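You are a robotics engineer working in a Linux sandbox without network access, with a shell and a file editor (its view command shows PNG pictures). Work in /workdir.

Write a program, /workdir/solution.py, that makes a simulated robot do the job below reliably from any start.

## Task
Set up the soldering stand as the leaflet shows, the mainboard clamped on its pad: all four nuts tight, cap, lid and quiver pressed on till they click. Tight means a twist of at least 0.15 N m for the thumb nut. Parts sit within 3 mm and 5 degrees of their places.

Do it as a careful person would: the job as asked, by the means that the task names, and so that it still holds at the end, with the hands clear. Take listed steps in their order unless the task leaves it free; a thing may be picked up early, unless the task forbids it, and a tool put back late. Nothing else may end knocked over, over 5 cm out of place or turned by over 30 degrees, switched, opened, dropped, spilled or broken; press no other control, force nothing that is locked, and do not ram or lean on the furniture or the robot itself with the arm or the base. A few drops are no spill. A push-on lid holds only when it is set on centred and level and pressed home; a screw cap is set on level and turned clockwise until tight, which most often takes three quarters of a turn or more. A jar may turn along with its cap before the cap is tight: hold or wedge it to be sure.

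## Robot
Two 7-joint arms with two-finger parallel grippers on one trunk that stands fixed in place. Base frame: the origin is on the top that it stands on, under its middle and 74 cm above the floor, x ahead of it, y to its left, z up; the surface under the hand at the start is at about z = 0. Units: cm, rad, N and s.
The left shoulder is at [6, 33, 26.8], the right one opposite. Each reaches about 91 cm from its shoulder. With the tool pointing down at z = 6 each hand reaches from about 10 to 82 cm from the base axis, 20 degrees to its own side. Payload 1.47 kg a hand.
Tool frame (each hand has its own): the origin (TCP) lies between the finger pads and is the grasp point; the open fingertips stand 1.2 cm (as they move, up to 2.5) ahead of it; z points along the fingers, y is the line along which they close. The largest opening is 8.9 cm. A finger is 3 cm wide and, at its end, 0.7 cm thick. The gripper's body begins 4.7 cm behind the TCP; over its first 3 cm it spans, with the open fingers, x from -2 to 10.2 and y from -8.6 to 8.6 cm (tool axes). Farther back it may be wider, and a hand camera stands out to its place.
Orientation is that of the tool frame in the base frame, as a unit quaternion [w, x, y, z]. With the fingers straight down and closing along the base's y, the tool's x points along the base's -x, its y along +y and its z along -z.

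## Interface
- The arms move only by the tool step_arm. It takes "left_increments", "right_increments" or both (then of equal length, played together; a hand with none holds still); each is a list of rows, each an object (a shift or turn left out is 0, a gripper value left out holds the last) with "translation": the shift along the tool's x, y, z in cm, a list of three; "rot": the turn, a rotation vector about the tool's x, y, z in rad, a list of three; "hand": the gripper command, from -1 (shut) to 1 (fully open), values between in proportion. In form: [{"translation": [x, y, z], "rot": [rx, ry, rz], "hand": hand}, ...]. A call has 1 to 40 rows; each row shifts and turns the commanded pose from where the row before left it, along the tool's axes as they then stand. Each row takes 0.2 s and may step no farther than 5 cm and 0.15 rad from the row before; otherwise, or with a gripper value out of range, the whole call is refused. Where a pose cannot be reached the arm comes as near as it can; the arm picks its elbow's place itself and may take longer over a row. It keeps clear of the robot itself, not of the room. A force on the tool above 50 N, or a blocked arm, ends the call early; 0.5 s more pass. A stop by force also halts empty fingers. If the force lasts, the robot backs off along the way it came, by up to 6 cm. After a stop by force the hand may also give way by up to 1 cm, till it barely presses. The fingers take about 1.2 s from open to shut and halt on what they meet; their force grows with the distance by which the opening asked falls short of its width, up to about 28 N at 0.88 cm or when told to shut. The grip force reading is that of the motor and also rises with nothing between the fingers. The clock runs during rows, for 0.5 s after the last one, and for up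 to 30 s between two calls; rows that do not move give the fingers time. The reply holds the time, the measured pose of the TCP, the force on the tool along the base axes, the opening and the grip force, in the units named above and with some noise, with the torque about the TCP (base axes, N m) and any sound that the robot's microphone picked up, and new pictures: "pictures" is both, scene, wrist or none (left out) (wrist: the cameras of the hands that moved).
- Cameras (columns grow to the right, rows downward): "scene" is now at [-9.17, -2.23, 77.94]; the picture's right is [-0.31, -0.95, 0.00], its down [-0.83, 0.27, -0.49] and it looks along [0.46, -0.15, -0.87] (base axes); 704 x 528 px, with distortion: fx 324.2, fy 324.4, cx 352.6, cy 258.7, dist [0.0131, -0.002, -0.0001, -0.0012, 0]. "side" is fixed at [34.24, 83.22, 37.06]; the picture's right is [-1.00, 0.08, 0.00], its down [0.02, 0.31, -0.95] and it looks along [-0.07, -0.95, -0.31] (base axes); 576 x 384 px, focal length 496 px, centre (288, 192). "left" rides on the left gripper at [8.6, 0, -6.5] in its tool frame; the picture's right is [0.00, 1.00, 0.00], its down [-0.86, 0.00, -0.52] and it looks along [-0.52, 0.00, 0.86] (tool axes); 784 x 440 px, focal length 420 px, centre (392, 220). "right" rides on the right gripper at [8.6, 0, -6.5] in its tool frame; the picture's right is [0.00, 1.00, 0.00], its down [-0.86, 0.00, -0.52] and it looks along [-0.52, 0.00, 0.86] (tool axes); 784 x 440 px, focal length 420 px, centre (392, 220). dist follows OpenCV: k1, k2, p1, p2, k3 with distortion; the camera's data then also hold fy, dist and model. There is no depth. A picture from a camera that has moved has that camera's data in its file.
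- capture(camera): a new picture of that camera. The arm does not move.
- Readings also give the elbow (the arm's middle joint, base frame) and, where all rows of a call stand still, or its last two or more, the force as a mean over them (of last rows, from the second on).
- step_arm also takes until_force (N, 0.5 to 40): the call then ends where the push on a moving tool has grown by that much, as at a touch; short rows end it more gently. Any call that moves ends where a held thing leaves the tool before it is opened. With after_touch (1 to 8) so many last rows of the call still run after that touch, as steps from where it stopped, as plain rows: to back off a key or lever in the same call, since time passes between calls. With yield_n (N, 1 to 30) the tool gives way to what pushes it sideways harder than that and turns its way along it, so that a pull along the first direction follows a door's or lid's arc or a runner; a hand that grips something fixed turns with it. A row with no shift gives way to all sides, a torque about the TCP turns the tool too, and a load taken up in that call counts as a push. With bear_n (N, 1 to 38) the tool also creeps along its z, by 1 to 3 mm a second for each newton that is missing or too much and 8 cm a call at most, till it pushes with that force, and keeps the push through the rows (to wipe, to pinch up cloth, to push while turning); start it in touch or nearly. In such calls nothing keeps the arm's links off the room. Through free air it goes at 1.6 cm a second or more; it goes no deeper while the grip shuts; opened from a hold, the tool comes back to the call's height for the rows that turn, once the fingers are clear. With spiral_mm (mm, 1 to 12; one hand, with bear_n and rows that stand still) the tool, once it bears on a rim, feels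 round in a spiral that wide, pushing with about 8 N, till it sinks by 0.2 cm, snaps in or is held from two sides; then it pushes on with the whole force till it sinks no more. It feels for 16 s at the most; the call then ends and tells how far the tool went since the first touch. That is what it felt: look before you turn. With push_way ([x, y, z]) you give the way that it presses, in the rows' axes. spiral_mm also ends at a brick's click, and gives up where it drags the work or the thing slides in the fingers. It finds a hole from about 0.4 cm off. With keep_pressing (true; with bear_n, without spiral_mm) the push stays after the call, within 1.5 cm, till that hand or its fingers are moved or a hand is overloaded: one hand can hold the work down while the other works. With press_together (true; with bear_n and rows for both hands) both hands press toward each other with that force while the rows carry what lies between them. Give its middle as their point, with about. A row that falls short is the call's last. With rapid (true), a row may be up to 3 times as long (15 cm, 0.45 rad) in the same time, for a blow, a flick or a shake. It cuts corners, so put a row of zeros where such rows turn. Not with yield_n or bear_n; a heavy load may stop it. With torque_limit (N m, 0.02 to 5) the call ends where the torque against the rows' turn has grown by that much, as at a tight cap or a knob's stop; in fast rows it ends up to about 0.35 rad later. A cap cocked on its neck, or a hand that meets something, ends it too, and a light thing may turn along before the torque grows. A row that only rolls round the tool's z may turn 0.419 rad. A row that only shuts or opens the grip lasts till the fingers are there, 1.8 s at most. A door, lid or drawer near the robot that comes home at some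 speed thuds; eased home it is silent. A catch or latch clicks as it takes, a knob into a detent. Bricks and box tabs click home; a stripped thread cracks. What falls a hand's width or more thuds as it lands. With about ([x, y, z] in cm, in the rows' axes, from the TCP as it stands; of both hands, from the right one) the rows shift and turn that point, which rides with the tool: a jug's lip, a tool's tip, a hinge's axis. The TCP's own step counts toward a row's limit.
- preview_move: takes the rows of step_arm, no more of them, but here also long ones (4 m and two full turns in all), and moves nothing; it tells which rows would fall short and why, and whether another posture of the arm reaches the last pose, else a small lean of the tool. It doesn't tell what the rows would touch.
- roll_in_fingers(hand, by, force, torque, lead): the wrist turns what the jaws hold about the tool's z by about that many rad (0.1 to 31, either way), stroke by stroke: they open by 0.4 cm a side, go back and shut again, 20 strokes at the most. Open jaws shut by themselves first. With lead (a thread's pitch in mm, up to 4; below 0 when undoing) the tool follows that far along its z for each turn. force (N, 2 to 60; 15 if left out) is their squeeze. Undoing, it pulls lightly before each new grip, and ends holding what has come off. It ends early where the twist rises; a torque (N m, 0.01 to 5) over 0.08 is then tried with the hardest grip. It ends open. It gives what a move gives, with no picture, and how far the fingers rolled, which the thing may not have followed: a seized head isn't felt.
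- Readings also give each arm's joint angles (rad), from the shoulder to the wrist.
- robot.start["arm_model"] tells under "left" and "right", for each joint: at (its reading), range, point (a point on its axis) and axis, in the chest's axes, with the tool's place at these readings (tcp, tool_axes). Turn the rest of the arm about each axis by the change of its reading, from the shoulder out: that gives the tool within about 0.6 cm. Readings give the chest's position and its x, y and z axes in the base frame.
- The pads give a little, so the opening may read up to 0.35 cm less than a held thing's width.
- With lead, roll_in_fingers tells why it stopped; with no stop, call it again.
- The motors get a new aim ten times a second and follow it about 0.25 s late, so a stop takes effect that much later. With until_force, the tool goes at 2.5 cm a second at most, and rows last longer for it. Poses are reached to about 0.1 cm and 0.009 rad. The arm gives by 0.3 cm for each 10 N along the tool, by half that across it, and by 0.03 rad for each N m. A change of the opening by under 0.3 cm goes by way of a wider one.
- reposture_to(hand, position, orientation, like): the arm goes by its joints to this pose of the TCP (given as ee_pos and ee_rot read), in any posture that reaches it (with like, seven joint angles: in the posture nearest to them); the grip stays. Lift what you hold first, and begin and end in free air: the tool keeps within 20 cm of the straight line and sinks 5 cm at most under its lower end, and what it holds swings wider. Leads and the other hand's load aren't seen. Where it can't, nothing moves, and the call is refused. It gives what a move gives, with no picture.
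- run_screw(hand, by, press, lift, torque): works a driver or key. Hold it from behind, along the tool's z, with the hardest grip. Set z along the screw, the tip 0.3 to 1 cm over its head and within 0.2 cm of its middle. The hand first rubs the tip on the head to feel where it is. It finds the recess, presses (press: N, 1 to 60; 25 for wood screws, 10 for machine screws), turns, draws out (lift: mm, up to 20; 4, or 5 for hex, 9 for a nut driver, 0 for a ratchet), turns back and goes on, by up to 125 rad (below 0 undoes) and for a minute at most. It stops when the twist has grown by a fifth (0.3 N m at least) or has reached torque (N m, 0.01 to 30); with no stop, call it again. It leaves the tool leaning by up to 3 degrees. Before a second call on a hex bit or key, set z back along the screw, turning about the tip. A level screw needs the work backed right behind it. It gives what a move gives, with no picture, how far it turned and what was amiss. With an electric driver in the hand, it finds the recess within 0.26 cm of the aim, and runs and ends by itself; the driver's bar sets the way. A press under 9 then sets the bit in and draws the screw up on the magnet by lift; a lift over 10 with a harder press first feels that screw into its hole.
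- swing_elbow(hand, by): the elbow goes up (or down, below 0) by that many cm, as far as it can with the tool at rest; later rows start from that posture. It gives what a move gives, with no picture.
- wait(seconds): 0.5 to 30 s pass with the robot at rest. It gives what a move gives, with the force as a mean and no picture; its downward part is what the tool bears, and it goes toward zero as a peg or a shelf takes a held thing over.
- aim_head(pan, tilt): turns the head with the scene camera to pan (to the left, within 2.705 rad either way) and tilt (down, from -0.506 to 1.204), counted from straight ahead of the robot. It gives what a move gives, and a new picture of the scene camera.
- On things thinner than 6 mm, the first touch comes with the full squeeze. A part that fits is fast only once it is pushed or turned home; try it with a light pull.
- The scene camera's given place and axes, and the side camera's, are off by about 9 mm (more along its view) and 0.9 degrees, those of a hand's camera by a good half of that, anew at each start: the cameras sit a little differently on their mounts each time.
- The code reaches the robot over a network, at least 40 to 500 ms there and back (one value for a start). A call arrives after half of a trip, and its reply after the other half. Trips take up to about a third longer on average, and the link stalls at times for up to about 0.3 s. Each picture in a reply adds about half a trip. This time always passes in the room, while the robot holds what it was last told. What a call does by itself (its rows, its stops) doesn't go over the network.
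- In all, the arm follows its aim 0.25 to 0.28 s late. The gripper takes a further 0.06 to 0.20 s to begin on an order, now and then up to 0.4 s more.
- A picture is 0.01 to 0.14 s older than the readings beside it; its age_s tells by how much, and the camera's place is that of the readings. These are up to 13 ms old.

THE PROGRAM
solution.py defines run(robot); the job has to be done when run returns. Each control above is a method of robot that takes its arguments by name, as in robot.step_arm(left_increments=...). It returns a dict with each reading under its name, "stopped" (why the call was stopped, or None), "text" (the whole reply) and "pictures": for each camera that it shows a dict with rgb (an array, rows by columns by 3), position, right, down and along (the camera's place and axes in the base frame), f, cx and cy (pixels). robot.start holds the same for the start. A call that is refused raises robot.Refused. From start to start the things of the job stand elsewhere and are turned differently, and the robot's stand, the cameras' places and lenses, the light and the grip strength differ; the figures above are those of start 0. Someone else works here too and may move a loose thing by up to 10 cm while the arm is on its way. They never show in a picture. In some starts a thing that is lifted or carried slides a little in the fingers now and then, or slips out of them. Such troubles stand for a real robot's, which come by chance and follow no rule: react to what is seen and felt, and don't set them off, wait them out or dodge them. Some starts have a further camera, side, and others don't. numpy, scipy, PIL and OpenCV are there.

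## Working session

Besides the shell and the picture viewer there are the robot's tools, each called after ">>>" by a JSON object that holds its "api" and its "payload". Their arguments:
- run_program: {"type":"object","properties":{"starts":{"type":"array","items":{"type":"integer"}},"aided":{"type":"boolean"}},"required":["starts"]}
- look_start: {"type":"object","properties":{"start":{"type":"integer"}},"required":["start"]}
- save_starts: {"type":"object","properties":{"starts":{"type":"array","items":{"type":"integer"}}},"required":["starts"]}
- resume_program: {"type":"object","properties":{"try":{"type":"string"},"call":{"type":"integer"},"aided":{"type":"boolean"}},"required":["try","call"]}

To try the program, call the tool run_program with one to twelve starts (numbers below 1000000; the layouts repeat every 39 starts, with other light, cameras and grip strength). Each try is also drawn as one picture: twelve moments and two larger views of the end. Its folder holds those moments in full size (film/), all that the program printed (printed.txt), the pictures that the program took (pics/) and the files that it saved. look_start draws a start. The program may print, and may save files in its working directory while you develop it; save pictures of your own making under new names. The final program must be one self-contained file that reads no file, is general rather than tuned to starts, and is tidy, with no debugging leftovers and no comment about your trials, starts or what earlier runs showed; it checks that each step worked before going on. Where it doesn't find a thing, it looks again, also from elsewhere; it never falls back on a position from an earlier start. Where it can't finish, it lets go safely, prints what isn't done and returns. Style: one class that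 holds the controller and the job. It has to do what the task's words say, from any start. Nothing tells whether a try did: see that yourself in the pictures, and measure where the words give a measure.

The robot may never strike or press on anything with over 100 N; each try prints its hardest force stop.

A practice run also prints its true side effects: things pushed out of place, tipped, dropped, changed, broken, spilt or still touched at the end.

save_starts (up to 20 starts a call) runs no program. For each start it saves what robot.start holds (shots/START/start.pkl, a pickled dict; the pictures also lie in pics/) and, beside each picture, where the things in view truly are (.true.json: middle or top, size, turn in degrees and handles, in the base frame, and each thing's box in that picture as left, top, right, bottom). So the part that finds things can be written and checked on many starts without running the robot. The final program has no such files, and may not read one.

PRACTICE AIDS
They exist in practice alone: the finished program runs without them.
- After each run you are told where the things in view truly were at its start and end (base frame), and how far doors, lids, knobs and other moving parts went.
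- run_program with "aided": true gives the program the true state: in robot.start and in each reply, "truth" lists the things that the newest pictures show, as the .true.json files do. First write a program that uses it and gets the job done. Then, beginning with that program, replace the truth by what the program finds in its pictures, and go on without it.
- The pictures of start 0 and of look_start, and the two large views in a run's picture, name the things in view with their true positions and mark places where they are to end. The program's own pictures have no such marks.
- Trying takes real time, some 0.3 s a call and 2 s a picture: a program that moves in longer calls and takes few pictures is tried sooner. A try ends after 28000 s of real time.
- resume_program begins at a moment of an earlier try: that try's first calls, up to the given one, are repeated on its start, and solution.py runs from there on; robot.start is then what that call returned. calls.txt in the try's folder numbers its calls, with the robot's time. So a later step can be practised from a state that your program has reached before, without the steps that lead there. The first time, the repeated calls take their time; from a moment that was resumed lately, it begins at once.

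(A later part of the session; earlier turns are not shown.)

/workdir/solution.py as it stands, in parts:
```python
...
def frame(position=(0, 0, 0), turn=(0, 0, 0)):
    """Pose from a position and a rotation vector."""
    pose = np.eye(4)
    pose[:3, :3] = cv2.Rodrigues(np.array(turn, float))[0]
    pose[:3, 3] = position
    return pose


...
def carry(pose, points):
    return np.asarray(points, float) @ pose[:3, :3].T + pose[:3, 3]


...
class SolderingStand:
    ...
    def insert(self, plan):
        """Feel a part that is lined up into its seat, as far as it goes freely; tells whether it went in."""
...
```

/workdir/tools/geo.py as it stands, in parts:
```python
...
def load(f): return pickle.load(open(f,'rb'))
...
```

>>> {"api": "run_program", "payload": {"starts": [331,334,312,315,319,325,330,336,339,343,345,349]}}

```text
start 331: the program ran to its end; ended at 2001 s after 563 calls; force stops 0; side effects: none; picture: runs/031_start331/film.png
truly, at the start (base frame, cm): soldering stand base middle [31.9, -12.3, 2.4], turned -85.0 degrees; small heat pad middle [27.5, 19.7, 1.0], turned -90.0 degrees; customer mainboard middle [27.6, 10.7, 1.5], turned -90.0 degrees; black spacer middle [44.1, -12.6, 0.5], turned 111.0 degrees; black spacer middle [14.5, 7.0, 0.5], turned -16.0 degrees; black spacer middle [13.5, 27.0, 0.5], turned 33.0 degrees; black spacer middle [44.0, -20.6, 0.5], turned -63.0 degrees; clamp bar middle [44.2, 15.5, 1.6], turned 0.0 degrees; clamp bar middle [48.8, 15.5, 1.6], turned 0.0 degrees; large solder reel middle [36.4, -55.4, 1.4], turned 52.0 degrees; sealed rosin tin middle [34.2, -39.8, 1.4], turned 106.0 degrees; brass wool pot middle [14.2, -23.1, 1.4], turned 22.0 degrees; cordless iron middle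 [36.7, -47.3, 2.1], turned -90.0 degrees; thumb nut middle [56.8, 20.8, 0.7], turned 175.0 degrees; thumb nut middle [46.1, -6.2, 0.7], turned -39.0 degrees; thumb nut middle [43.2, -0.1, 0.7], turned 71.0 degrees
truly, at the end (base frame, cm): soldering stand base middle [31.8, -12.3, 2.4], turned -85.0 degrees; small heat pad middle [31.7, -10.8, 1.5], turned -85.0 degrees; customer mainboard middle [31.7, -10.8, 2.0], turned -84.0 degrees; black spacer middle [27.9, -13.9, 1.5], turned -47.0 degrees; clamp bar middle [31.4, -8.0, 2.3], turned 95.0 degrees; clamp bar middle [31.9, -13.6, 2.3], turned 95.0 degrees; large solder reel middle [34.0, -0.9, 2.4], turned 139.0 degrees; sealed rosin tin middle [27.0, -1.6, 1.9], turned 171.0 degrees; brass wool pot middle [35.8, -18.7, 2.4], turned -24.0 degrees; tip wiper middle [28.4, -19.6, 1.7], turned 96.0 degrees; cordless iron middle [32.4, -24.4, 10.7], turned -93.0 degrees; thumb nut middle [27.4, -8.3, 3.2], turned 99.0 degrees; thumb nut middle [35.4, -7.6, 3.2], turned -78.0 degrees; thumb nut middle [27.9, -13.9, 3.2], turned 32.0 degrees; thumb nut middle [35.9, -13.2, 3.2], turned -56.0 degrees; reel cap middle [34.0, -1.0, 4.7], turned 166.0 degrees
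The stand is set up.

start 334: the program ran to its end; ended at 2011 s after 619 calls; force stops 0; side effects: none; picture: runs/031_start334/film.png
truly, at the start (base frame, cm): soldering stand base middle [33.3, 8.0, 2.4], turned -90.0 degrees; small heat pad middle [27.5, 39.7, 1.0], turned -90.0 degrees; customer mainboard middle [27.6, 30.7, 1.5], turned -90.0 degrees; black spacer middle [56.4, 42.9, 0.5], turned -84.0 degrees; black spacer middle [13.9, 22.8, 0.5], turned -116.0 degrees; black spacer middle [47.1, 22.8, 0.5], turned 35.0 degrees; black spacer middle [20.6, 23.4, 0.5], turned 52.0 degrees; clamp bar middle [44.2, 35.5, 1.6], turned 0.0 degrees; clamp bar middle [48.8, 35.5, 1.6], turned 0.0 degrees; large solder reel middle [27.2, -36.0, 1.4], turned 128.0 degrees; sealed rosin tin middle [9.2, -17.3, 0.9], turned -34.0 degrees; brass wool pot middle [17.3, -8.5, 1.4], turned 85.0 degrees; tip wiper middle [32.4, -10.9, 1.2], turned -72.0 degrees; cordless iron middle [37.4, -26.5, 2.1], turned -90.0 degrees; thumb nut middle [20.1, 30.4, 0.7], turned 11.0 degrees; thumb nut middle [48.2, 18.4, 0.7], turned -136.0 degrees
truly, at the end (base frame, cm): soldering stand base middle [33.3, 8.0, 2.4], turned -90.0 degrees; small heat pad middle [33.3, 9.5, 1.5], turned 89.0 degrees; customer mainboard middle [33.3, 9.6, 2.0], turned -90.0 degrees; black spacer middle [37.4, 12.3, 1.5], turned -128.0 degrees; black spacer middle [29.3, 6.7, 1.5], turned -65.0 degrees; black spacer middle [29.4, 12.3, 1.5], turned 73.0 degrees; clamp bar middle [33.4, 6.7, 2.3], turned -90.0 degrees; clamp bar middle [33.4, 12.3, 2.3], turned -90.0 degrees; large solder reel middle [36.5, 18.9, 2.4], turned -134.0 degrees; sealed rosin tin middle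 [29.6, 19.1, 1.9], turned -143.0 degrees; brass wool pot middle [36.7, 1.2, 2.4], turned 111.0 degrees; tip wiper middle [29.3, 1.0, 1.7], turned -90.0 degrees; cordless iron middle [32.8, -4.2, 10.7], turned -100.0 degrees; thumb nut middle [29.3, 6.7, 3.2], turned -47.0 degrees; thumb nut middle [37.3, 12.3, 3.2], turned -36.0 degrees; thumb nut middle [29.3, 12.3, 3.2], turned 62.0 degrees
The stand is set up.

start 312: the program ran to its end; ended at 1959 s after 660 calls; force stops 0; side effects: none; picture: runs/031_start312/film.png
truly, at the start (base frame, cm): soldering stand base middle [33.3, -17.0, 2.4], turned -90.0 degrees; small heat pad middle [24.7, 29.1, 0.5], turned 136.0 degrees; customer mainboard middle [27.6, 5.7, 1.5], turned -90.0 degrees; black spacer middle [10.5, -9.6, 0.5], turned -41.0 degrees; black spacer middle [15.9, 6.8, 0.5], turned 5.0 degrees; black spacer middle [36.2, 21.5, 0.5], turned 85.0 degrees; black spacer middle [30.5, 14.3, 1.0], turned -20.0 degrees; clamp bar middle [44.2, 10.5, 1.6], turned 0.0 degrees; clamp bar middle [48.8, 10.5, 1.6], turned 0.0 degrees; large solder reel middle [45.3, -37.2, 1.9], turned -95.0 degrees; sealed rosin tin middle [26.2, -40.1, 1.4], turned 110.0 degrees; brass wool pot middle [17.2, -10.6, 1.4], turned -174.0 degrees; tip wiper middle [17.4, -27.2, 0.7], turned -122.0 degrees; cordless iron middle [36.7, -52.3, 2.1], turned -90.0 degrees; thumb nut middle [35.9, 29.1, 0.7], turned 8.0 degrees; thumb nut middle [34.8, 9.2, 1.2], turned 146.0 degrees
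truly, at the end (base frame, cm): soldering stand base middle [33.3, -17.0, 2.4], turned -90.0 degrees; small heat pad middle [33.3, -15.6, 1.5], turned 90.0 degrees; customer mainboard middle [33.3, -15.5, 2.0], turned -89.0 degrees; black spacer middle [29.3, -12.7, 1.5], turned -37.0 degrees; black spacer middle [29.3, -18.3, 1.5], turned -27.0 degrees; clamp bar middle [33.3, -12.6, 2.3], turned 90.0 degrees; clamp bar middle [33.2, -18.3, 2.3], turned 90.0 degrees; large solder reel middle [36.5, -6.0, 2.4], turned -14.0 degrees; sealed rosin tin middle [29.5, -6.0, 1.9], turned 174.0 degrees; brass wool pot middle [36.7, -23.8, 2.4], turned 140.0 degrees; tip wiper middle [29.3, -24.0, 1.7], turned -90.0 degrees; cordless iron middle [32.7, -29.2, 10.7], turned -97.0 degrees; thumb nut middle [29.3, -12.7, 3.2], turned -60.0 degrees; thumb nut middle [37.3, -18.3, 3.2], turned 82.0 degrees; thumb nut middle [37.3, -12.7, 3.2], turned -106.0 degrees; thumb nut middle [29.3, -18.3, 3.2], turned 21.0 degrees
The stand is set up.

start 315: the program ran to its end; ended at 1902 s after 590 calls; force stops 0; side effects: none; picture: runs/031_start315/film.png
truly, at the start (base frame, cm): soldering stand base middle [33.3, -2.0, 2.4], turned -90.0 degrees; small heat pad middle [25.0, 33.3, 1.0], turned -54.0 degrees; customer mainboard middle [27.6, 20.7, 1.5], turned -90.0 degrees; black spacer middle [45.6, 12.5, 0.5], turned -38.0 degrees; black spacer middle [49.4, -0.5, 0.5], turned 5.0 degrees; black spacer middle [58.9, 29.9, 0.5], turned -107.0 degrees; black spacer middle [43.3, 39.4, 0.5], turned 16.0 degrees; clamp bar middle [44.2, 25.5, 1.6], turned 0.0 degrees; clamp bar middle [48.8, 25.5, 1.6], turned 0.0 degrees; large solder reel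 middle [32.6, -23.6, 1.9], turned -36.0 degrees; sealed rosin tin middle [45.3, -29.7, 1.4], turned -34.0 degrees; brass wool pot middle [53.9, -28.9, 1.4], turned -162.0 degrees; tip wiper middle [40.6, -23.3, 1.2], turned 166.0 degrees; cordless iron middle [36.7, -37.3, 2.1], turned -90.0 degrees; thumb nut middle [20.2, 4.0, 0.7], turned -148.0 degrees; thumb nut middle [32.9, 20.4, 1.2], turned -13.0 degrees
truly, at the end (base frame, cm): soldering stand base middle [33.3, -2.0, 2.4], turned -90.0 degrees; small heat pad middle [33.3, -0.5, 1.5], turned -90.0 degrees; customer mainboard middle [33.3, -0.5, 2.0], turned -89.0 degrees; black spacer middle [37.3, -3.2, 1.5], turned -23.0 degrees; black spacer middle [29.3, -3.3, 1.5], turned 120.0 degrees; black spacer middle [29.3, 2.3, 1.5], turned -128.0 degrees; black spacer middle [37.3, 2.3, 1.5], turned -37.0 degrees; clamp bar middle [33.3, 2.3, 2.3], turned 90.0 degrees; clamp bar middle [33.2, -3.3, 2.3], turned 90.0 degrees; large solder reel middle [36.5, 9.0, 2.4], turned 4.0 degrees; sealed rosin tin middle [29.4, 9.1, 1.9], turned 21.0 degrees; brass wool pot middle [36.7, -8.7, 2.4], turned -31.0 degrees; tip wiper middle [29.3, -9.0, 1.7], turned -90.0 degrees; cordless iron middle [32.7, -14.2, 10.7], turned -97.0 degrees; thumb nut middle [37.3, -3.3, 3.2], turned 157.0 degrees; thumb nut middle [29.3, -3.3, 3.2], turned -68.0 degrees
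The stand is set up.

start 319: the program ran to its end; ended at 1925 s after 584 calls; force stops 0; side effects: none; picture: runs/031_start319/film.png
truly, at the start (base frame, cm): soldering stand base middle [29.5, -22.3, 2.4], turned 0.0 degrees; small heat pad middle [43.9, 18.1, 0.5], turned 108.0 degrees; customer mainboard middle [27.5, -4.3, 1.5], turned -90.0 degrees; black spacer middle [33.8, -12.0, 0.5], turned -56.0 degrees; black spacer middle [60.0, 0.0, 0.5], turned 7.0 degrees; black spacer middle [29.7, 4.3, 1.0], turned 127.0 degrees; black spacer middle [26.1, -34.8, 0.5], turned -18.0 degrees; clamp bar middle [44.2, 0.5, 1.6], turned 0.0 degrees; clamp bar middle [48.8, 0.5, 1.6], turned 0.0 degrees; large solder reel middle [38.8, -55.0, 1.9], turned 76.0 degrees; sealed rosin tin middle [31.1, -68.5, 0.9], turned -150.0 degrees; brass wool pot middle [42.1, -72.7, 1.4], turned -94.0 degrees; tip wiper middle [36.5, -47.0, 1.2], turned -53.0 degrees; cordless iron middle [34.7, -61.8, 2.1], turned -89.0 degrees; thumb nut middle [55.7, -2.6, 0.7], turned 178.0 degrees; thumb nut middle [49.0, -15.6, 0.7], turned -102.0 degrees
truly, at the end (base frame, cm): soldering stand base middle [29.5, -22.3, 2.4], turned 0.0 degrees; small heat pad middle [28.0, -22.2, 1.5], turned 0.0 degrees; customer mainboard middle [27.9, -22.2, 2.0], turned 0.0 degrees; black spacer middle [30.8, -18.3, 1.5], turned -62.0 degrees; black spacer middle [25.2, -26.3, 1.5], turned -98.0 degrees; black spacer middle [30.9, -26.3, 1.5], turned 84.0 degrees; black spacer middle [25.1, -18.2, 1.5], turned 19.0 degrees; clamp bar middle [30.8, -22.3, 2.3], turned 1.0 degrees; clamp bar middle [25.2, -22.2, 2.3], turned 1.0 degrees; large solder reel middle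 [18.6, -19.0, 2.4], turned 154.0 degrees; sealed rosin tin middle [18.5, -25.9, 1.9], turned -37.0 degrees; brass wool pot middle [36.3, -18.9, 2.4], turned -16.0 degrees; tip wiper middle [36.6, -26.2, 1.7], turned 0.0 degrees; cordless iron middle [41.6, -22.8, 10.7], turned -6.0 degrees; thumb nut middle [25.2, -18.3, 3.2], turned -21.0 degrees; thumb nut middle [25.2, -26.3, 3.2], turned -46.0 degrees
The stand is set up.

start 325: the program ran to its end; ended at 2372 s after 669 calls; force stops 0; side effects: none; picture: runs/031_start325/film.png
truly, at the start (base frame, cm): soldering stand base middle [33.3, -2.0, 2.4], turned -90.0 degrees; small heat pad middle [29.9, 39.6, 0.8], turned -120.0 degrees; customer mainboard middle [27.6, 20.7, 1.5], turned -90.0 degrees; black spacer middle [52.6, 23.7, 0.7], turned 86.0 degrees; black spacer middle [49.0, 1.4, 0.5], turned -21.0 degrees; black spacer middle [49.3, 6.1, 0.5], turned -126.0 degrees; black spacer middle [44.8, 39.3, 0.5], turned 85.0 degrees; clamp bar middle [44.2, 25.5, 1.6], turned 0.0 degrees; clamp bar middle [48.8, 25.5, 1.6], turned 0.0 degrees; large solder reel middle [20.3, -14.2, 1.4], turned -158.0 degrees; sealed rosin tin middle [22.5, -30.7, 1.4], turned 172.0 degrees; brass wool pot middle [32.8, -27.6, 1.9], turned -49.0 degrees; tip wiper middle [48.0, -10.2, 0.7], turned 7.0 degrees; cordless iron middle [32.6, -40.4, 2.1], turned -104.0 degrees; thumb nut middle [12.8, 1.8, 0.7], turned -99.0 degrees; thumb nut middle [49.2, 11.8, 0.7], turned -86.0 degrees
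truly, at the end (base frame, cm): soldering stand base middle [33.2, -2.0, 2.4], turned -90.0 degrees; small heat pad middle [33.2, -0.5, 1.5], turned 90.0 degrees; customer mainboard middle [33.3, -0.6, 2.0], turned -90.0 degrees; black spacer middle [29.2, -3.4, 1.5], turned -126.0 degrees; black spacer middle [37.3, 2.2, 1.5], turned 90.0 degrees; black spacer middle [37.2, -3.3, 1.5], turned -143.0 degrees; black spacer middle [29.3, 2.3, 1.5], turned 4.0 degrees; clamp bar middle [33.3, 2.4, 2.3], turned 90.0 degrees; clamp bar middle [33.3, -3.3, 2.3], turned 90.0 degrees; large solder reel middle [36.5, 9.0, 2.4], turned -136.0 degrees; sealed rosin tin middle [29.4, 9.0, 1.9], turned 148.0 degrees; brass wool pot middle [36.6, -8.7, 2.4], turned -13.0 degrees; tip wiper middle [29.1, -8.9, 1.7], turned -90.0 degrees; cordless iron middle [32.7, -14.2, 10.7], turned -112.0 degrees; thumb nut middle [37.2, 2.3, 3.2], turned 111.0 degrees; thumb nut middle [29.2, 2.3, 3.2], turned -17.0 degrees
The stand is set up.

start 330: the program ran to its end; ended at 2138 s after 635 calls; force stops 0; side effects: none; picture: runs/031_start330/film.png
truly, at the start (base frame, cm): soldering stand base middle [22.2, -16.2, 2.4], turned -88.0 degrees; small heat pad middle [37.4, -2.6, 0.5], turned -178.0 degrees; customer mainboard middle [12.1, 11.1, 1.5], turned -97.0 degrees; black spacer middle [9.4, -12.7, 0.5], turned -107.0 degrees; black spacer middle [32.9, -19.1, 0.5], turned 167.0 degrees; black spacer middle [34.2, 5.5, 1.0], turned 79.0 degrees; black spacer middle [9.0, 19.3, 1.0], turned -161.0 degrees; clamp bar middle [29.2, 13.6, 1.6], turned -7.0 degrees; clamp bar middle [33.8, 13.0, 1.6], turned -7.0 degrees; large solder reel middle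 [36.3, -31.5, 1.4], turned -55.0 degrees; sealed rosin tin middle [16.1, -37.5, 1.4], turned 91.0 degrees; brass wool pot middle [32.3, -45.4, 1.9], turned 14.0 degrees; tip wiper middle [34.2, -24.1, 0.7], turned -4.0 degrees; cordless iron middle [26.7, -52.3, 2.1], turned -90.0 degrees; thumb nut middle [49.6, 10.1, 0.7], turned 15.0 degrees; thumb nut middle [35.6, -14.9, 0.7], turned -98.0 degrees
truly, at the end (base frame, cm): soldering stand base middle [22.2, -16.2, 2.4], turned -88.0 degrees; small heat pad middle [22.2, -14.7, 1.5], turned 92.0 degrees; customer mainboard middle [22.1, -14.6, 2.0], turned -87.0 degrees; clamp bar middle [22.3, -17.5, 2.3], turned -88.0 degrees; clamp bar middle [22.1, -11.9, 2.3], turned 92.0 degrees; large solder reel middle [25.1, -5.1, 2.4], turned 63.0 degrees; sealed rosin tin middle [18.1, -5.2, 1.9], turned 177.0 degrees; brass wool pot middle [25.8, -22.9, 2.4], turned 69.0 degrees; tip wiper middle [18.4, -23.3, 1.7], turned 92.0 degrees; cordless iron middle [22.0, -28.3, 10.7], turned -96.0 degrees; thumb nut middle [18.0, -12.0, 3.2], turned 149.0 degrees; thumb nut middle [26.0, -11.8, 3.2], turned -127.0 degrees; thumb nut middle [26.2, -17.4, 3.2], turned 142.0 degrees; thumb nut middle [18.2, -17.6, 3.2], turned 53.0 degrees; reel cap middle [25.0, -5.1, 4.7], turned 164.0 degrees; splash lid middle [25.8, -22.9, 3.7], turned -13.0 degrees
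The stand is set up.

start 336: the program ran to its end; ended at 2022 s after 610 calls; force stops 0; side effects: none; picture: runs/031_start336/film.png
truly, at the start (base frame, cm): soldering stand base middle [23.5, -0.3, 2.4], turned 1.0 degrees; small heat pad middle [22.5, 43.5, 0.9], turned -39.0 degrees; customer mainboard middle [27.6, 30.7, 1.5], turned -90.0 degrees; black spacer middle [56.1, 42.4, 0.5], turned 1.0 degrees; black spacer middle [39.3, 18.7, 0.5], turned -171.0 degrees; black spacer middle [24.9, 16.5, 0.5], turned 6.0 degrees; black spacer middle [53.6, 50.1, 0.5], turned -16.0 degrees; clamp bar middle [44.2, 35.5, 1.6], turned 0.0 degrees; clamp bar middle [48.8, 35.5, 1.6], turned 0.0 degrees; large solder reel middle [61.8, -17.4, 1.4], turned 2.0 degrees; sealed rosin tin middle [51.1, -25.4, 1.4], turned -4.0 degrees; brass wool pot middle [32.5, 18.2, 1.4], turned 27.0 degrees; tip wiper middle [26.2, -19.5, 1.2], turned 5.0 degrees; cordless iron middle [36.7, -27.3, 2.1], turned -90.0 degrees; thumb nut middle [7.1, 23.7, 0.7], turned 111.0 degrees; thumb nut middle [11.4, 18.1, 0.7], turned 176.0 degrees
truly, at the end (base frame, cm): soldering stand base middle [23.5, -0.3, 2.4], turned 1.0 degrees; small heat pad middle [22.0, -0.3, 1.5], turned -179.0 degrees; customer mainboard middle [22.0, -0.3, 2.0], turned 2.0 degrees; black spacer middle [19.3, -4.3, 1.5], turned -96.0 degrees; black spacer middle [24.7, 3.8, 1.5], turned 147.0 degrees; black spacer middle [24.9, -4.2, 1.5], turned -13.0 degrees; black spacer middle [19.2, 3.6, 1.5], turned -103.0 degrees; clamp bar middle [24.7, -0.2, 2.3], turned -178.0 degrees; clamp bar middle [19.2, -0.4, 2.3], turned -178.0 degrees; large solder reel middle [12.4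, 2.7, 2.4], turned 104.0 degrees; sealed rosin tin middle [12.6, -4.3, 1.9], turned -8.0 degrees; brass wool pot middle [30.1, 3.4, 2.4], turned 14.0 degrees; tip wiper middle [30.7, -4.1, 1.7], turned 2.0 degrees; cordless iron middle [35.6, -0.5, 10.7], turned -3.0 degrees; thumb nut middle [24.7, 3.8, 3.2], turned 156.0 degrees; thumb nut middle [24.9, -4.2, 3.2], turned -76.0 degrees
The stand is set up.

start 339: the program ran to its end; ended at 2112 s after 634 calls; force stops 0; side effects: none; picture: runs/031_start339/film.png
truly, at the start (base frame, cm): soldering stand base middle [34.0, 7.5, 2.4], turned -90.0 degrees; small heat pad middle [22.7, 47.3, 1.0], turned 27.0 degrees; customer mainboard middle [21.3, 36.0, 1.5], turned -103.0 degrees; black spacer middle [45.4, 46.5, 0.7], turned -22.0 degrees; black spacer middle [53.7, 31.6, 0.5], turned 15.0 degrees; black spacer middle [44.8, 19.1, 0.5], turned 111.0 degrees; black spacer middle [34.5, 38.7, 1.0], turned 14.0 degrees; clamp bar middle [38.6, 36.9, 1.6], turned -13.0 degrees; clamp bar middle [43.1, 35.9, 1.6], turned -13.0 degrees; large solder reel middle [35.8, -13.3, 1.9], turned -5.0 degrees; sealed rosin tin middle [57.0, -19.4, 0.9], turned -92.0 degrees; brass wool pot middle [19.7, 9.0, 1.4], turned -87.0 degrees; tip wiper middle [48.2, -22.9, 1.2], turned 124.0 degrees; cordless iron middle [35.1, -26.4, 2.1], turned -90.0 degrees; thumb nut middle [52.6, 35.6, 0.7], turned 74.0 degrees; thumb nut middle [9.5, 15.4, 0.7], turned -127.0 degrees
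truly, at the end (base frame, cm): soldering stand base middle [34.0, 7.5, 2.4], turned -90.0 degrees; small heat pad middle [34.0, 8.9, 1.5], turned -90.0 degrees; customer mainboard middle [34.0, 8.9, 2.0], turned -90.0 degrees; black spacer middle [30.0, 6.2, 1.5], turned -94.0 degrees; black spacer middle [30.0, 11.7, 1.5], turned -132.0 degrees; black spacer middle [38.0, 11.8, 1.5], turned 125.0 degrees; clamp bar middle [33.9, 6.2, 2.3], turned -91.0 degrees; clamp bar middle [34.0, 11.8, 2.3], turned -90.0 degrees; large solder reel middle [37.3, 18.5, 2.4], turned 22.0 degrees; sealed rosin tin middle [30.2, 18.5, 1.9], turned 43.0 degrees; brass wool pot middle [37.4, 0.6, 2.4], turned -117.0 degrees; tip wiper middle [30.0, 0.5, 1.7], turned -90.0 degrees; cordless iron middle [33.5, -4.7, 10.7], turned -97.0 degrees; thumb nut middle [38.0, 11.8, 3.2], turned -89.0 degrees; thumb nut middle [30.0, 11.8, 3.2], turned -166.0 degrees; thumb nut middle [30.0, 6.2, 3.2], turned 1.0 degrees
The stand is set up.

start 343: the program ran to its end; ended at 1888 s after 599 calls; force stops 0; side effects: none; picture: runs/031_start343/film.png
truly, at the start (base frame, cm): soldering stand base middle [33.3, 8.0, 2.4], turned -90.0 degrees; small heat pad middle [19.9, 46.0, 0.8], turned -65.0 degrees; customer mainboard middle [26.2, 29.5, 1.5], turned -90.0 degrees; black spacer middle [35.9, 31.1, 1.0], turned 165.0 degrees; black spacer middle [20.6, 12.2, 0.5], turned -50.0 degrees; black spacer middle [16.5, 9.3, 0.5], turned 11.0 degrees; black spacer middle [58.7, 41.3, 0.5], turned -173.0 degrees; clamp bar middle [42.8, 34.3, 1.6], turned 0.0 degrees; clamp bar middle [47.4, 34.3, 1.6], turned 0.0 degrees; large solder reel middle [27.9,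 -12.9, 1.9], turned 69.0 degrees; sealed rosin tin middle [49.1, 1.6, 0.9], turned -128.0 degrees; brass wool pot middle [44.1, -12.9, 1.9], turned -64.0 degrees; tip wiper middle [34.5, -35.4, 0.7], turned 1.0 degrees; cordless iron middle [36.7, -27.3, 2.0], turned -90.0 degrees; thumb nut middle [54.0, 36.2, 0.7], turned 142.0 degrees; thumb nut middle [45.0, 47.2, 0.7], turned -76.0 degrees
truly, at the end (base frame, cm): soldering stand base middle [33.3, 8.0, 2.4], turned -90.0 degrees; small heat pad middle [33.3, 9.4, 1.5], turned 90.0 degrees; customer mainboard middle [33.3, 9.5, 2.0], turned -90.0 degrees; black spacer middle [37.3, 6.7, 1.5], turned 103.0 degrees; black spacer middle [29.3, 12.4, 1.5], turned -59.0 degrees; black spacer middle [29.3, 6.7, 1.5], turned -13.0 degrees; black spacer middle [37.4, 12.3, 1.5], turned 151.0 degrees; clamp bar middle [33.4, 6.7, 2.3], turned -90.0 degrees; clamp bar middle [33.2, 12.3, 2.3], turned -91.0 degrees; large solder reel middle [36.6, 18.9, 2.4], turned 102.0 degrees; sealed rosin tin middle [29.6, 19.0, 1.9], turned -2.0 degrees; brass wool pot middle [36.7, 1.1, 2.4], turned -47.0 degrees; tip wiper middle [29.3, 1.1, 1.7], turned 90.0 degrees; cordless iron middle [32.7, -4.2, 10.7], turned -95.0 degrees; thumb nut middle [37.3, 12.3, 3.2], turned 12.0 degrees; thumb nut middle [29.3, 12.3, 3.2], turned 21.0 degrees
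The stand is set up.

start 345: the program ran to its end; ended at 1908 s after 602 calls; force stops 0; side effects: none; picture: runs/031_start345/film.png
truly, at the start (base frame, cm): soldering stand base middle [33.1, -11.4, 2.4], turned -89.0 degrees; small heat pad middle [30.2, 33.4, 0.5], turned 138.0 degrees; customer mainboard middle [27.6, 10.7, 1.5], turned -90.0 degrees; black spacer middle [11.5, 12.0, 0.5], turned 11.0 degrees; black spacer middle [50.2, 0.8, 0.5], turned -60.0 degrees; black spacer middle [55.8, 15.4, 0.5], turned 101.0 degrees; black spacer middle [22.0, -0.7, 0.5], turned 156.0 degrees; clamp bar middle [44.2, 15.5, 1.6], turned 0.0 degrees; clamp bar middle [48.8, 15.5, 1.6], turned 0.0 degrees; large solder reel middle [51.0, -50.7, 1.8], turned 39.0 degrees; sealed rosin tin middle [45.8, -6.5, 0.9], turned -126.0 degrees; brass wool pot middle [34.6, -54.7, 1.4], turned 171.0 degrees; tip wiper middle [46.3, -28.2, 1.0], turned 49.0 degrees; cordless iron middle [36.7, -47.3, 2.1], turned -90.0 degrees; thumb nut middle [18.3, 4.4, 0.7], turned 72.0 degrees; thumb nut middle [55.4, 20.0, 0.7], turned -177.0 degrees
truly, at the end (base frame, cm): soldering stand base middle [33.1, -11.4, 2.4], turned -89.0 degrees; small heat pad middle [33.1, -10.0, 1.5], turned 91.0 degrees; customer mainboard middle [33.1, -9.9, 2.0], turned -88.0 degrees; black spacer middle [37.0, -7.0, 1.5], turned -23.0 degrees; black spacer middle [29.1, -12.9, 1.5], turned 165.0 degrees; black spacer middle [29.0, -7.3, 1.5], turned -32.0 degrees; black spacer middle [37.1, -12.6, 1.5], turned 125.0 degrees; clamp bar middle [33.2, -12.8, 2.3], turned 91.0 degrees; clamp bar middle [33.0, -7.1, 2.3], turned 92.0 degrees; large solder reel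 middle [36.1, -0.3, 2.4], turned 157.0 degrees; sealed rosin tin middle [29.1, -0.4, 1.9], turned -98.0 degrees; brass wool pot middle [36.7, -18.1, 2.4], turned -120.0 degrees; tip wiper middle [29.3, -18.5, 1.7], turned 91.0 degrees; cordless iron middle [32.9, -23.5, 10.7], turned -94.0 degrees; thumb nut middle [37.0, -7.1, 3.2], turned 21.0 degrees; thumb nut middle [29.0, -7.2, 3.2], turned 123.0 degrees
The stand is set up.

start 349: the program ran to its end; ended at 2173 s after 633 calls; force stops 0; side effects: none; picture: runs/031_start349/film.png
truly, at the start (base frame, cm): soldering stand base middle [34.2, 8.0, 2.4], turned -89.0 degrees; small heat pad middle [32.9, 42.1, 1.0], turned -66.0 degrees; customer mainboard middle [27.6, 30.7, 1.5], turned -90.0 degrees; black spacer middle [33.3, 54.3, 0.5], turned -123.0 degrees; black spacer middle [45.3, 5.0, 0.5], turned 45.0 degrees; black spacer middle [56.1, 39.8, 0.5], turned 10.0 degrees; black spacer middle [46.1, 0.8, 0.5], turned -180.0 degrees; clamp bar middle [44.2, 35.5, 1.6], turned 0.0 degrees; clamp bar middle [48.8, 35.5, 1.6], turned 0.0 degrees; large solder reel middle [47.0, -16.8, 1.8], turned 175.0 degrees; sealed rosin tin middle [18.8, -17.6, 1.1], turned 64.0 degrees; brass wool pot middle [43.3, -36.8, 1.9], turned 169.0 degrees; tip wiper middle [23.9, -35.8, 1.0], turned 95.0 degrees; cordless iron middle [30.9, -32.2, 2.1], turned -102.0 degrees; thumb nut middle [16.3, 11.3, 0.7], turned -63.0 degrees; thumb nut middle [26.1, 52.2, 0.7], turned -169.0 degrees
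truly, at the end (base frame, cm): soldering stand base middle [34.2, 8.0, 2.4], turned -89.0 degrees; small heat pad middle [34.2, 9.4, 1.5], turned -89.0 degrees; customer mainboard middle [34.1, 9.3, 2.0], turned -88.0 degrees; black spacer middle [38.2, 6.8, 1.5], turned 164.0 degrees; black spacer middle [38.1, 12.3, 1.5], turned 46.0 degrees; black spacer middle [30.1, 12.1, 1.5], turned -41.0 degrees; black spacer middle [30.3, 6.6, 1.5], turned -171.0 degrees; clamp bar middle [34.0, 12.2, 2.3], turned -89.0 degrees; clamp bar middle [34.3, 6.6, 2.3], turned -89.0 degrees; large solder reel middle [37.2, 19.0, 2.4], turned 153.0 degrees; sealed rosin tin middle [30.1, 18.9, 1.9], turned -130.0 degrees; brass wool pot middle [37.8, 1.3, 2.4], turned -139.0 degrees; tip wiper middle [30.3, 0.8, 1.7], turned -89.0 degrees; cordless iron middle [33.9, -4.3, 10.7], turned -109.0 degrees; thumb nut middle [30.2, 6.6, 3.2], turned -101.0 degrees; thumb nut middle [38.1, 12.3, 3.2], turned 90.0 degrees
The stand is set up.
```

```bash
cd /workdir; cmp solution.py /tmp/solution_final1.py && echo "solution.py is the build that ran"; ls runs/031_start331 runs/031_start331/film | head -40; tail -n 4 runs/031_start325/calls.txt | cut -c1-300
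```

```text
solution.py is the build that ran
runs/031_start331:
calls.txt
film
film.png
pics
printed.txt
solution.py

runs/031_start331/film:
00_0s.png
01_44s.png
02_83s.png
03_177s.png
04_276s.png
05_380s.png
06_594s.png
07_824s.png
08_1055s.png
09_1449s.png
10_1694s.png
11_2001s.png
666 2365.0 s reposture_to
667 2366.6 s step_arm
668 2369.5 s step_arm
669 2371.9 s reposture_to
```

View /workdir/runs/031_start325/film.png

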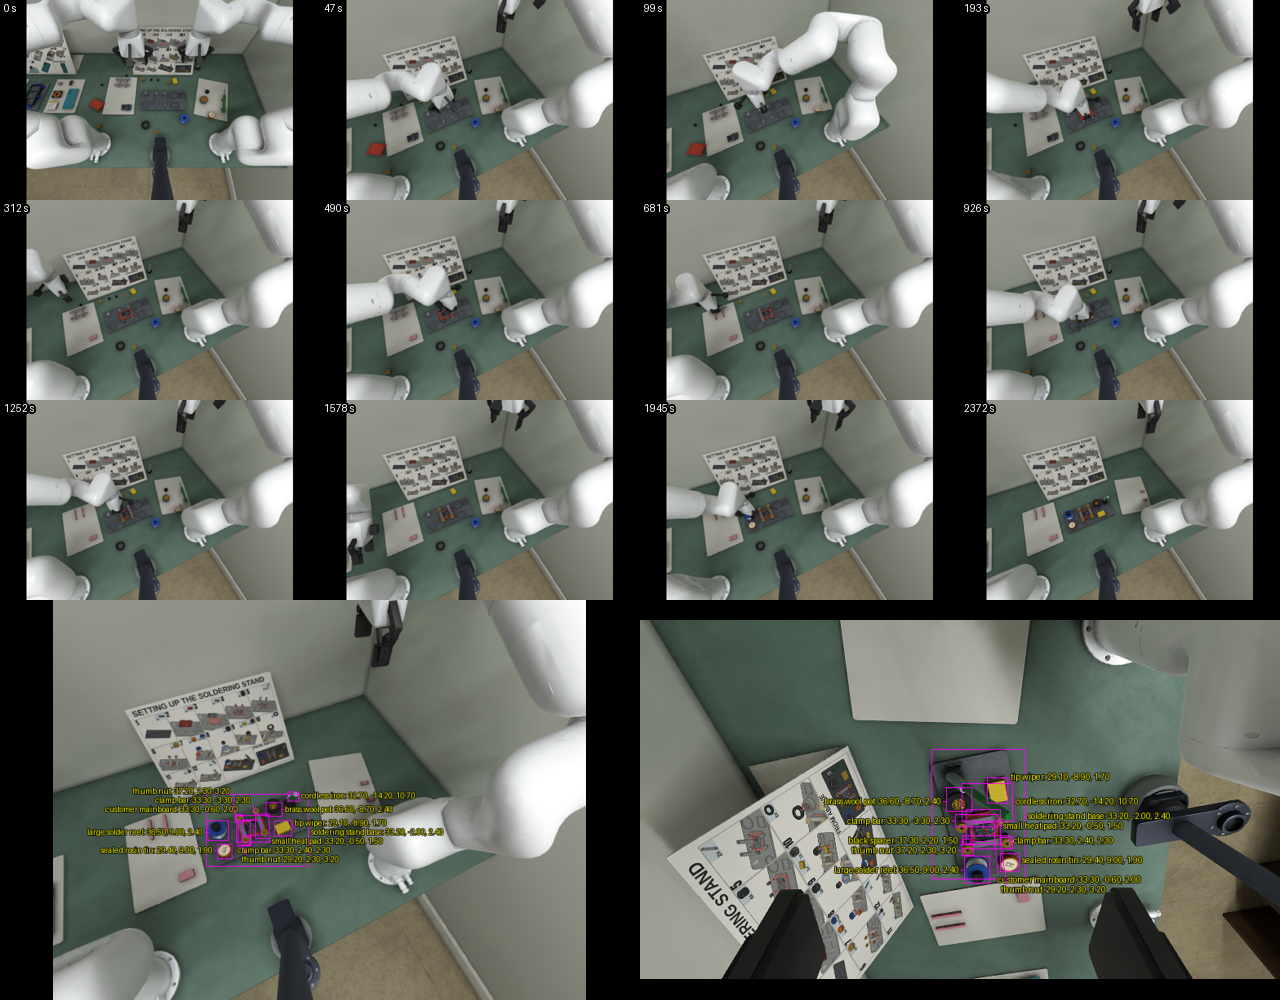

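```bash
cd /workdir; ls runs/031_start325/pics | tail -8; ls runs/031_start325/pics | wc -l; f=$(ls runs/031_start325/pics/*.json | tail -1); cat $f | cut -c1-600; echo; head -5 runs/031_start325/calls.txt; cat runs/031_start325/printed.txt; sed -n '/^SEATS/,/^\]/p;/^IRON_REST/p' src/10_parts.py | cut -c1-200 | head -40; ls tools
```

```text
724_left.json
724_left.png
726_left.json
726_left.png
728_left.json
728_left.png
731_left.json
731_left.png
386
{"position": [21.45, -6.08, 24.71], "right": [-0.3426, 0.9394, 0.0011], "down": [0.8025, 0.2921, 0.5202], "along": [0.4884, 0.1792, -0.8541], "f": 420.2, "cx": 392.0, "cy": 220.0, "age_s": 0.036}

1 2.1 s reposture_to
2 4.9 s reposture_to
3 6.6 s aim_head
4 9.0 s aim_head
5 15.3 s reposture_to
The stand is set up.
SEATS = [
    Seat(PAD, frame((-1.5, 0, BASE_TOP)), 0.25, 0.12),
    Seat(BOARD, frame((-1.5, 0, 1.97)), 0.75, 0.75),
    *[Seat(SPACER, frame((*stud, BASE_TOP)), STUD_TOP - BASE_TOP, 0.9) for stud in STUDS],
    *[Seat(BAR, frame((x, 0, 2.05)), STUD_TOP - 2.05, 0.33) for x, _ in STUDS[::2]],
    *[Seat(NUT, frame((*stud, 2.55)), STUD_TOP - 2.55, fix="screw") for stud in STUDS],
    Seat(TIN, frame((*TIN_WELL, BASE_TOP)), 0.48),
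    Seat(REEL, frame((*SPINDLE, BASE_TOP)), 3.7),
    Seat(CAP, frame((*SPINDLE, 4.06)), 0.65, fix="click"),
    Seat(WIPER, frame((*WIPER_WELL, BASE_TOP)), 0.46),
    Seat(POT, frame((*POT_WELL, BASE_TOP)), 0.5),
    Seat(LID, frame((*POT_WELL, 3.21)), 0.6, fix="click"),
    Seat(QUIVER, QUIVER_SEAT, 0.6, fix="click"),
    Seat(IRON, QUIVER_SEAT @ QUIVER_TUBE @ frame((0, 0.05, 0.25)), 5.35, 0.9),
]
IRON_REST = SEATS[-1].pose @ frame(UP * 2.6, (0.055, 0, 0)) @ frame(UP * -2.7)
bundle.py
chk.py
cl.sh
col.py
col2.py
cq.sh
drops.py
ed.py
f.sh
fit0.py
geo.py
lg.py
lst.py
lst2.py
m2.py
m3.py
m4.py
m5.py
m_base.py
m_base2.py
m_parts.py
m_parts_lib.py
mont.py
ortho.py
ov.py
qbase.pkl
qbase2.pkl
room0.py
sh.sh
slides.py
starts.py
stock_13.pkl
stock_15.pkl
stock_20.pkl
stock_21.pkl
stock_25.pkl
stock_27.pkl
stock_28.pkl
stock_30.pkl
stock_32.pkl
stock_7.pkl
stock_8.pkl
t_a.py
t_b.py
t_bases.py
t_flat.py
t_ik.py
t_ik2.py
t_iron.py
t_iron2.py
t_null.py
t_null2.py
t_off.py
t_plan.py
t_prev.py
t_q.py
t_rec.py
t_ref.py
t_ref2.py
t_roll.py
t_roll2.py
t_slide.py
t_st.py
t_studs.py
t_surv.py
t_tint.py
t_tmp.py
t_track.py
t_tube.py
t_v.py
t_x.py
vis.py
z1.py
z2.py
z3.py
```

```bash
cd /workdir; cat > /tmp/end.py <<'EOF'
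import glob, json, numpy as np, cv2, sys
sys.path.insert(0,'/workdir')
import solution as S
base={331:(31.8,-12.3,-85),334:(33.3,8,-90),312:(33.3,-17,-90),315:(33.3,-2,-90),319:(29.5,-22.3,0),325:(33.2,-2,-90),330:(22.2,-16.2,-88),336:(23.5,-.3,1),339:(34,7.5,-90),343:(33.3,8,-90),345:(33.1,-11.4,-89),349:(34.2,8,-89)}
tiles=[]
for n,(x,y,a) in base.items():
    pose=S.frame((x,y,0),(0,0,np.radians(a)))
    pts=S.carry(pose,[(sx*15,sy*7.5,z) for sx in(-1,1) for sy in(-1,1) for z in (0,3)]+[(14,-1,18)])
    best=None
    for f in sorted(glob.glob(f'runs/031_start{n}/pics/*_left.json')+glob.glob(f'runs/031_start{n}/pics/*_right.json'),key=lambda f:int(f.split('/')[-1].split('_')[0]))[-2:]:
        c=json.load(open(f)); d=pts-c['position']; z=d@c['along']
        u=c['cx']+c['f']*(d@c['right'])/z; v=c['cy']+c['f']*(d@c['down'])/z
        s=np.mean((u>0)&(u<784)&(v>0)&(v<440))
        if best is None or s>=best[0]: best=(s,f,u,v)
    _,f,u,v=best; im=cv2.imread(f[:-4]+'png')
    u0,u1=int(np.clip(u[:8].min()-15,0,784)),int(np.clip(u[:8].max()+15,0,784)); v0,v1=int(np.clip(v[:8].min()-15,0,440)),int(np.clip(v[:8].max()+15,0,440))
    im=im[v0:v1,u0:u1]; k=min(640/im.shape[1],440/im.shape[0]); im=cv2.resize(im,None,fx=k,fy=k,interpolation=cv2.INTER_CUBIC)
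    t=np.zeros((440,640,3),np.uint8); t[:im.shape[0],:im.shape[1]]=im[:440,:640]
    cv2.putText(t,str(n),(6,26),0,.9,(0,255,255),2); tiles.append(t)
for j in range(2):
    T=tiles[6*j:6*j+6]; cv2.imwrite(f'/workdir/end031_{j}.png',np.vstack([np.hstack(T[i:i+2]) for i in (0,2,4)]))
EOF
python3 /tmp/end.py; cat tools/drops.py | head -30; cat tools/chk.py | head -30; ls runs/031_start325
```

```text
import re,sys,glob
for d in sorted(glob.glob(f'/workdir/runs/{sys.argv[1]}_start*')):
    seats=[(float(m[1]),m[2]) for m in re.finditer(r'([\d.]+) #\d+ ===== (.*)',open(d+'/printed.txt').read())]
    t0=None;tot=0;out=[];n=0
    for l in open(d+'/log.txt'):
        m=re.match(r'#(\d+) t([\d.]+) (\w+) (\w) n\d+ (\S+) .*-> (\[.*?\]) F.* w([\d.]+) g([\d.]+)',l);t=float(m[2]);w=float(m[7]);g=float(m[8])
        if t0 is None and 'lower<lift' in m[5]: t0=t;w0=w;n+=1;arm=m[4]
        elif t0 is not None and m[4]==arm:
            if 'left the tool' in l or w<w0-.6:
                out.append(f"{[s for a,s in seats if a<=t][-1]} #{m[1]} +{t-t0:.0f}s {m[5][:14]} {m[6]}");tot+=t-t0;t0=None
            elif 'let_go' in m[5] or 'roll' in m[3]: tot+=t-t0;t0=None
    print(d[-7:],'lifts',n,'carry s',round(tot),'drops',len(out));print(*['    '+o for o in out[:12]],sep='\n')
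from vis import *
def sets(run,k,state=None):
    """views of seat k's part: (s, thing, locate views, take views, line_up views, after views)"""
    s,L,view=replay(run,state or f'state{k}.pkl')
    idx=[i for i,l in enumerate(L) if l['tag'].startswith(f'{k} ')]
    g=lambda c:[view(i) for i in idx if L[i]['caller']==c]
    kind=SEATS[k].kind;lv=g('views_from')[:2]
    th=min((t for t in s.things if t.kind is kind and t.seat is None),key=lambda t:np.linalg.norm(s.pixels(lv[0],s.middle(t))-lv[0].centre))
    return s,th,lv,g('take'),g('line_up'),g('fit_in')
calls.txt
film
film.png
pics
printed.txt
solution.py
```

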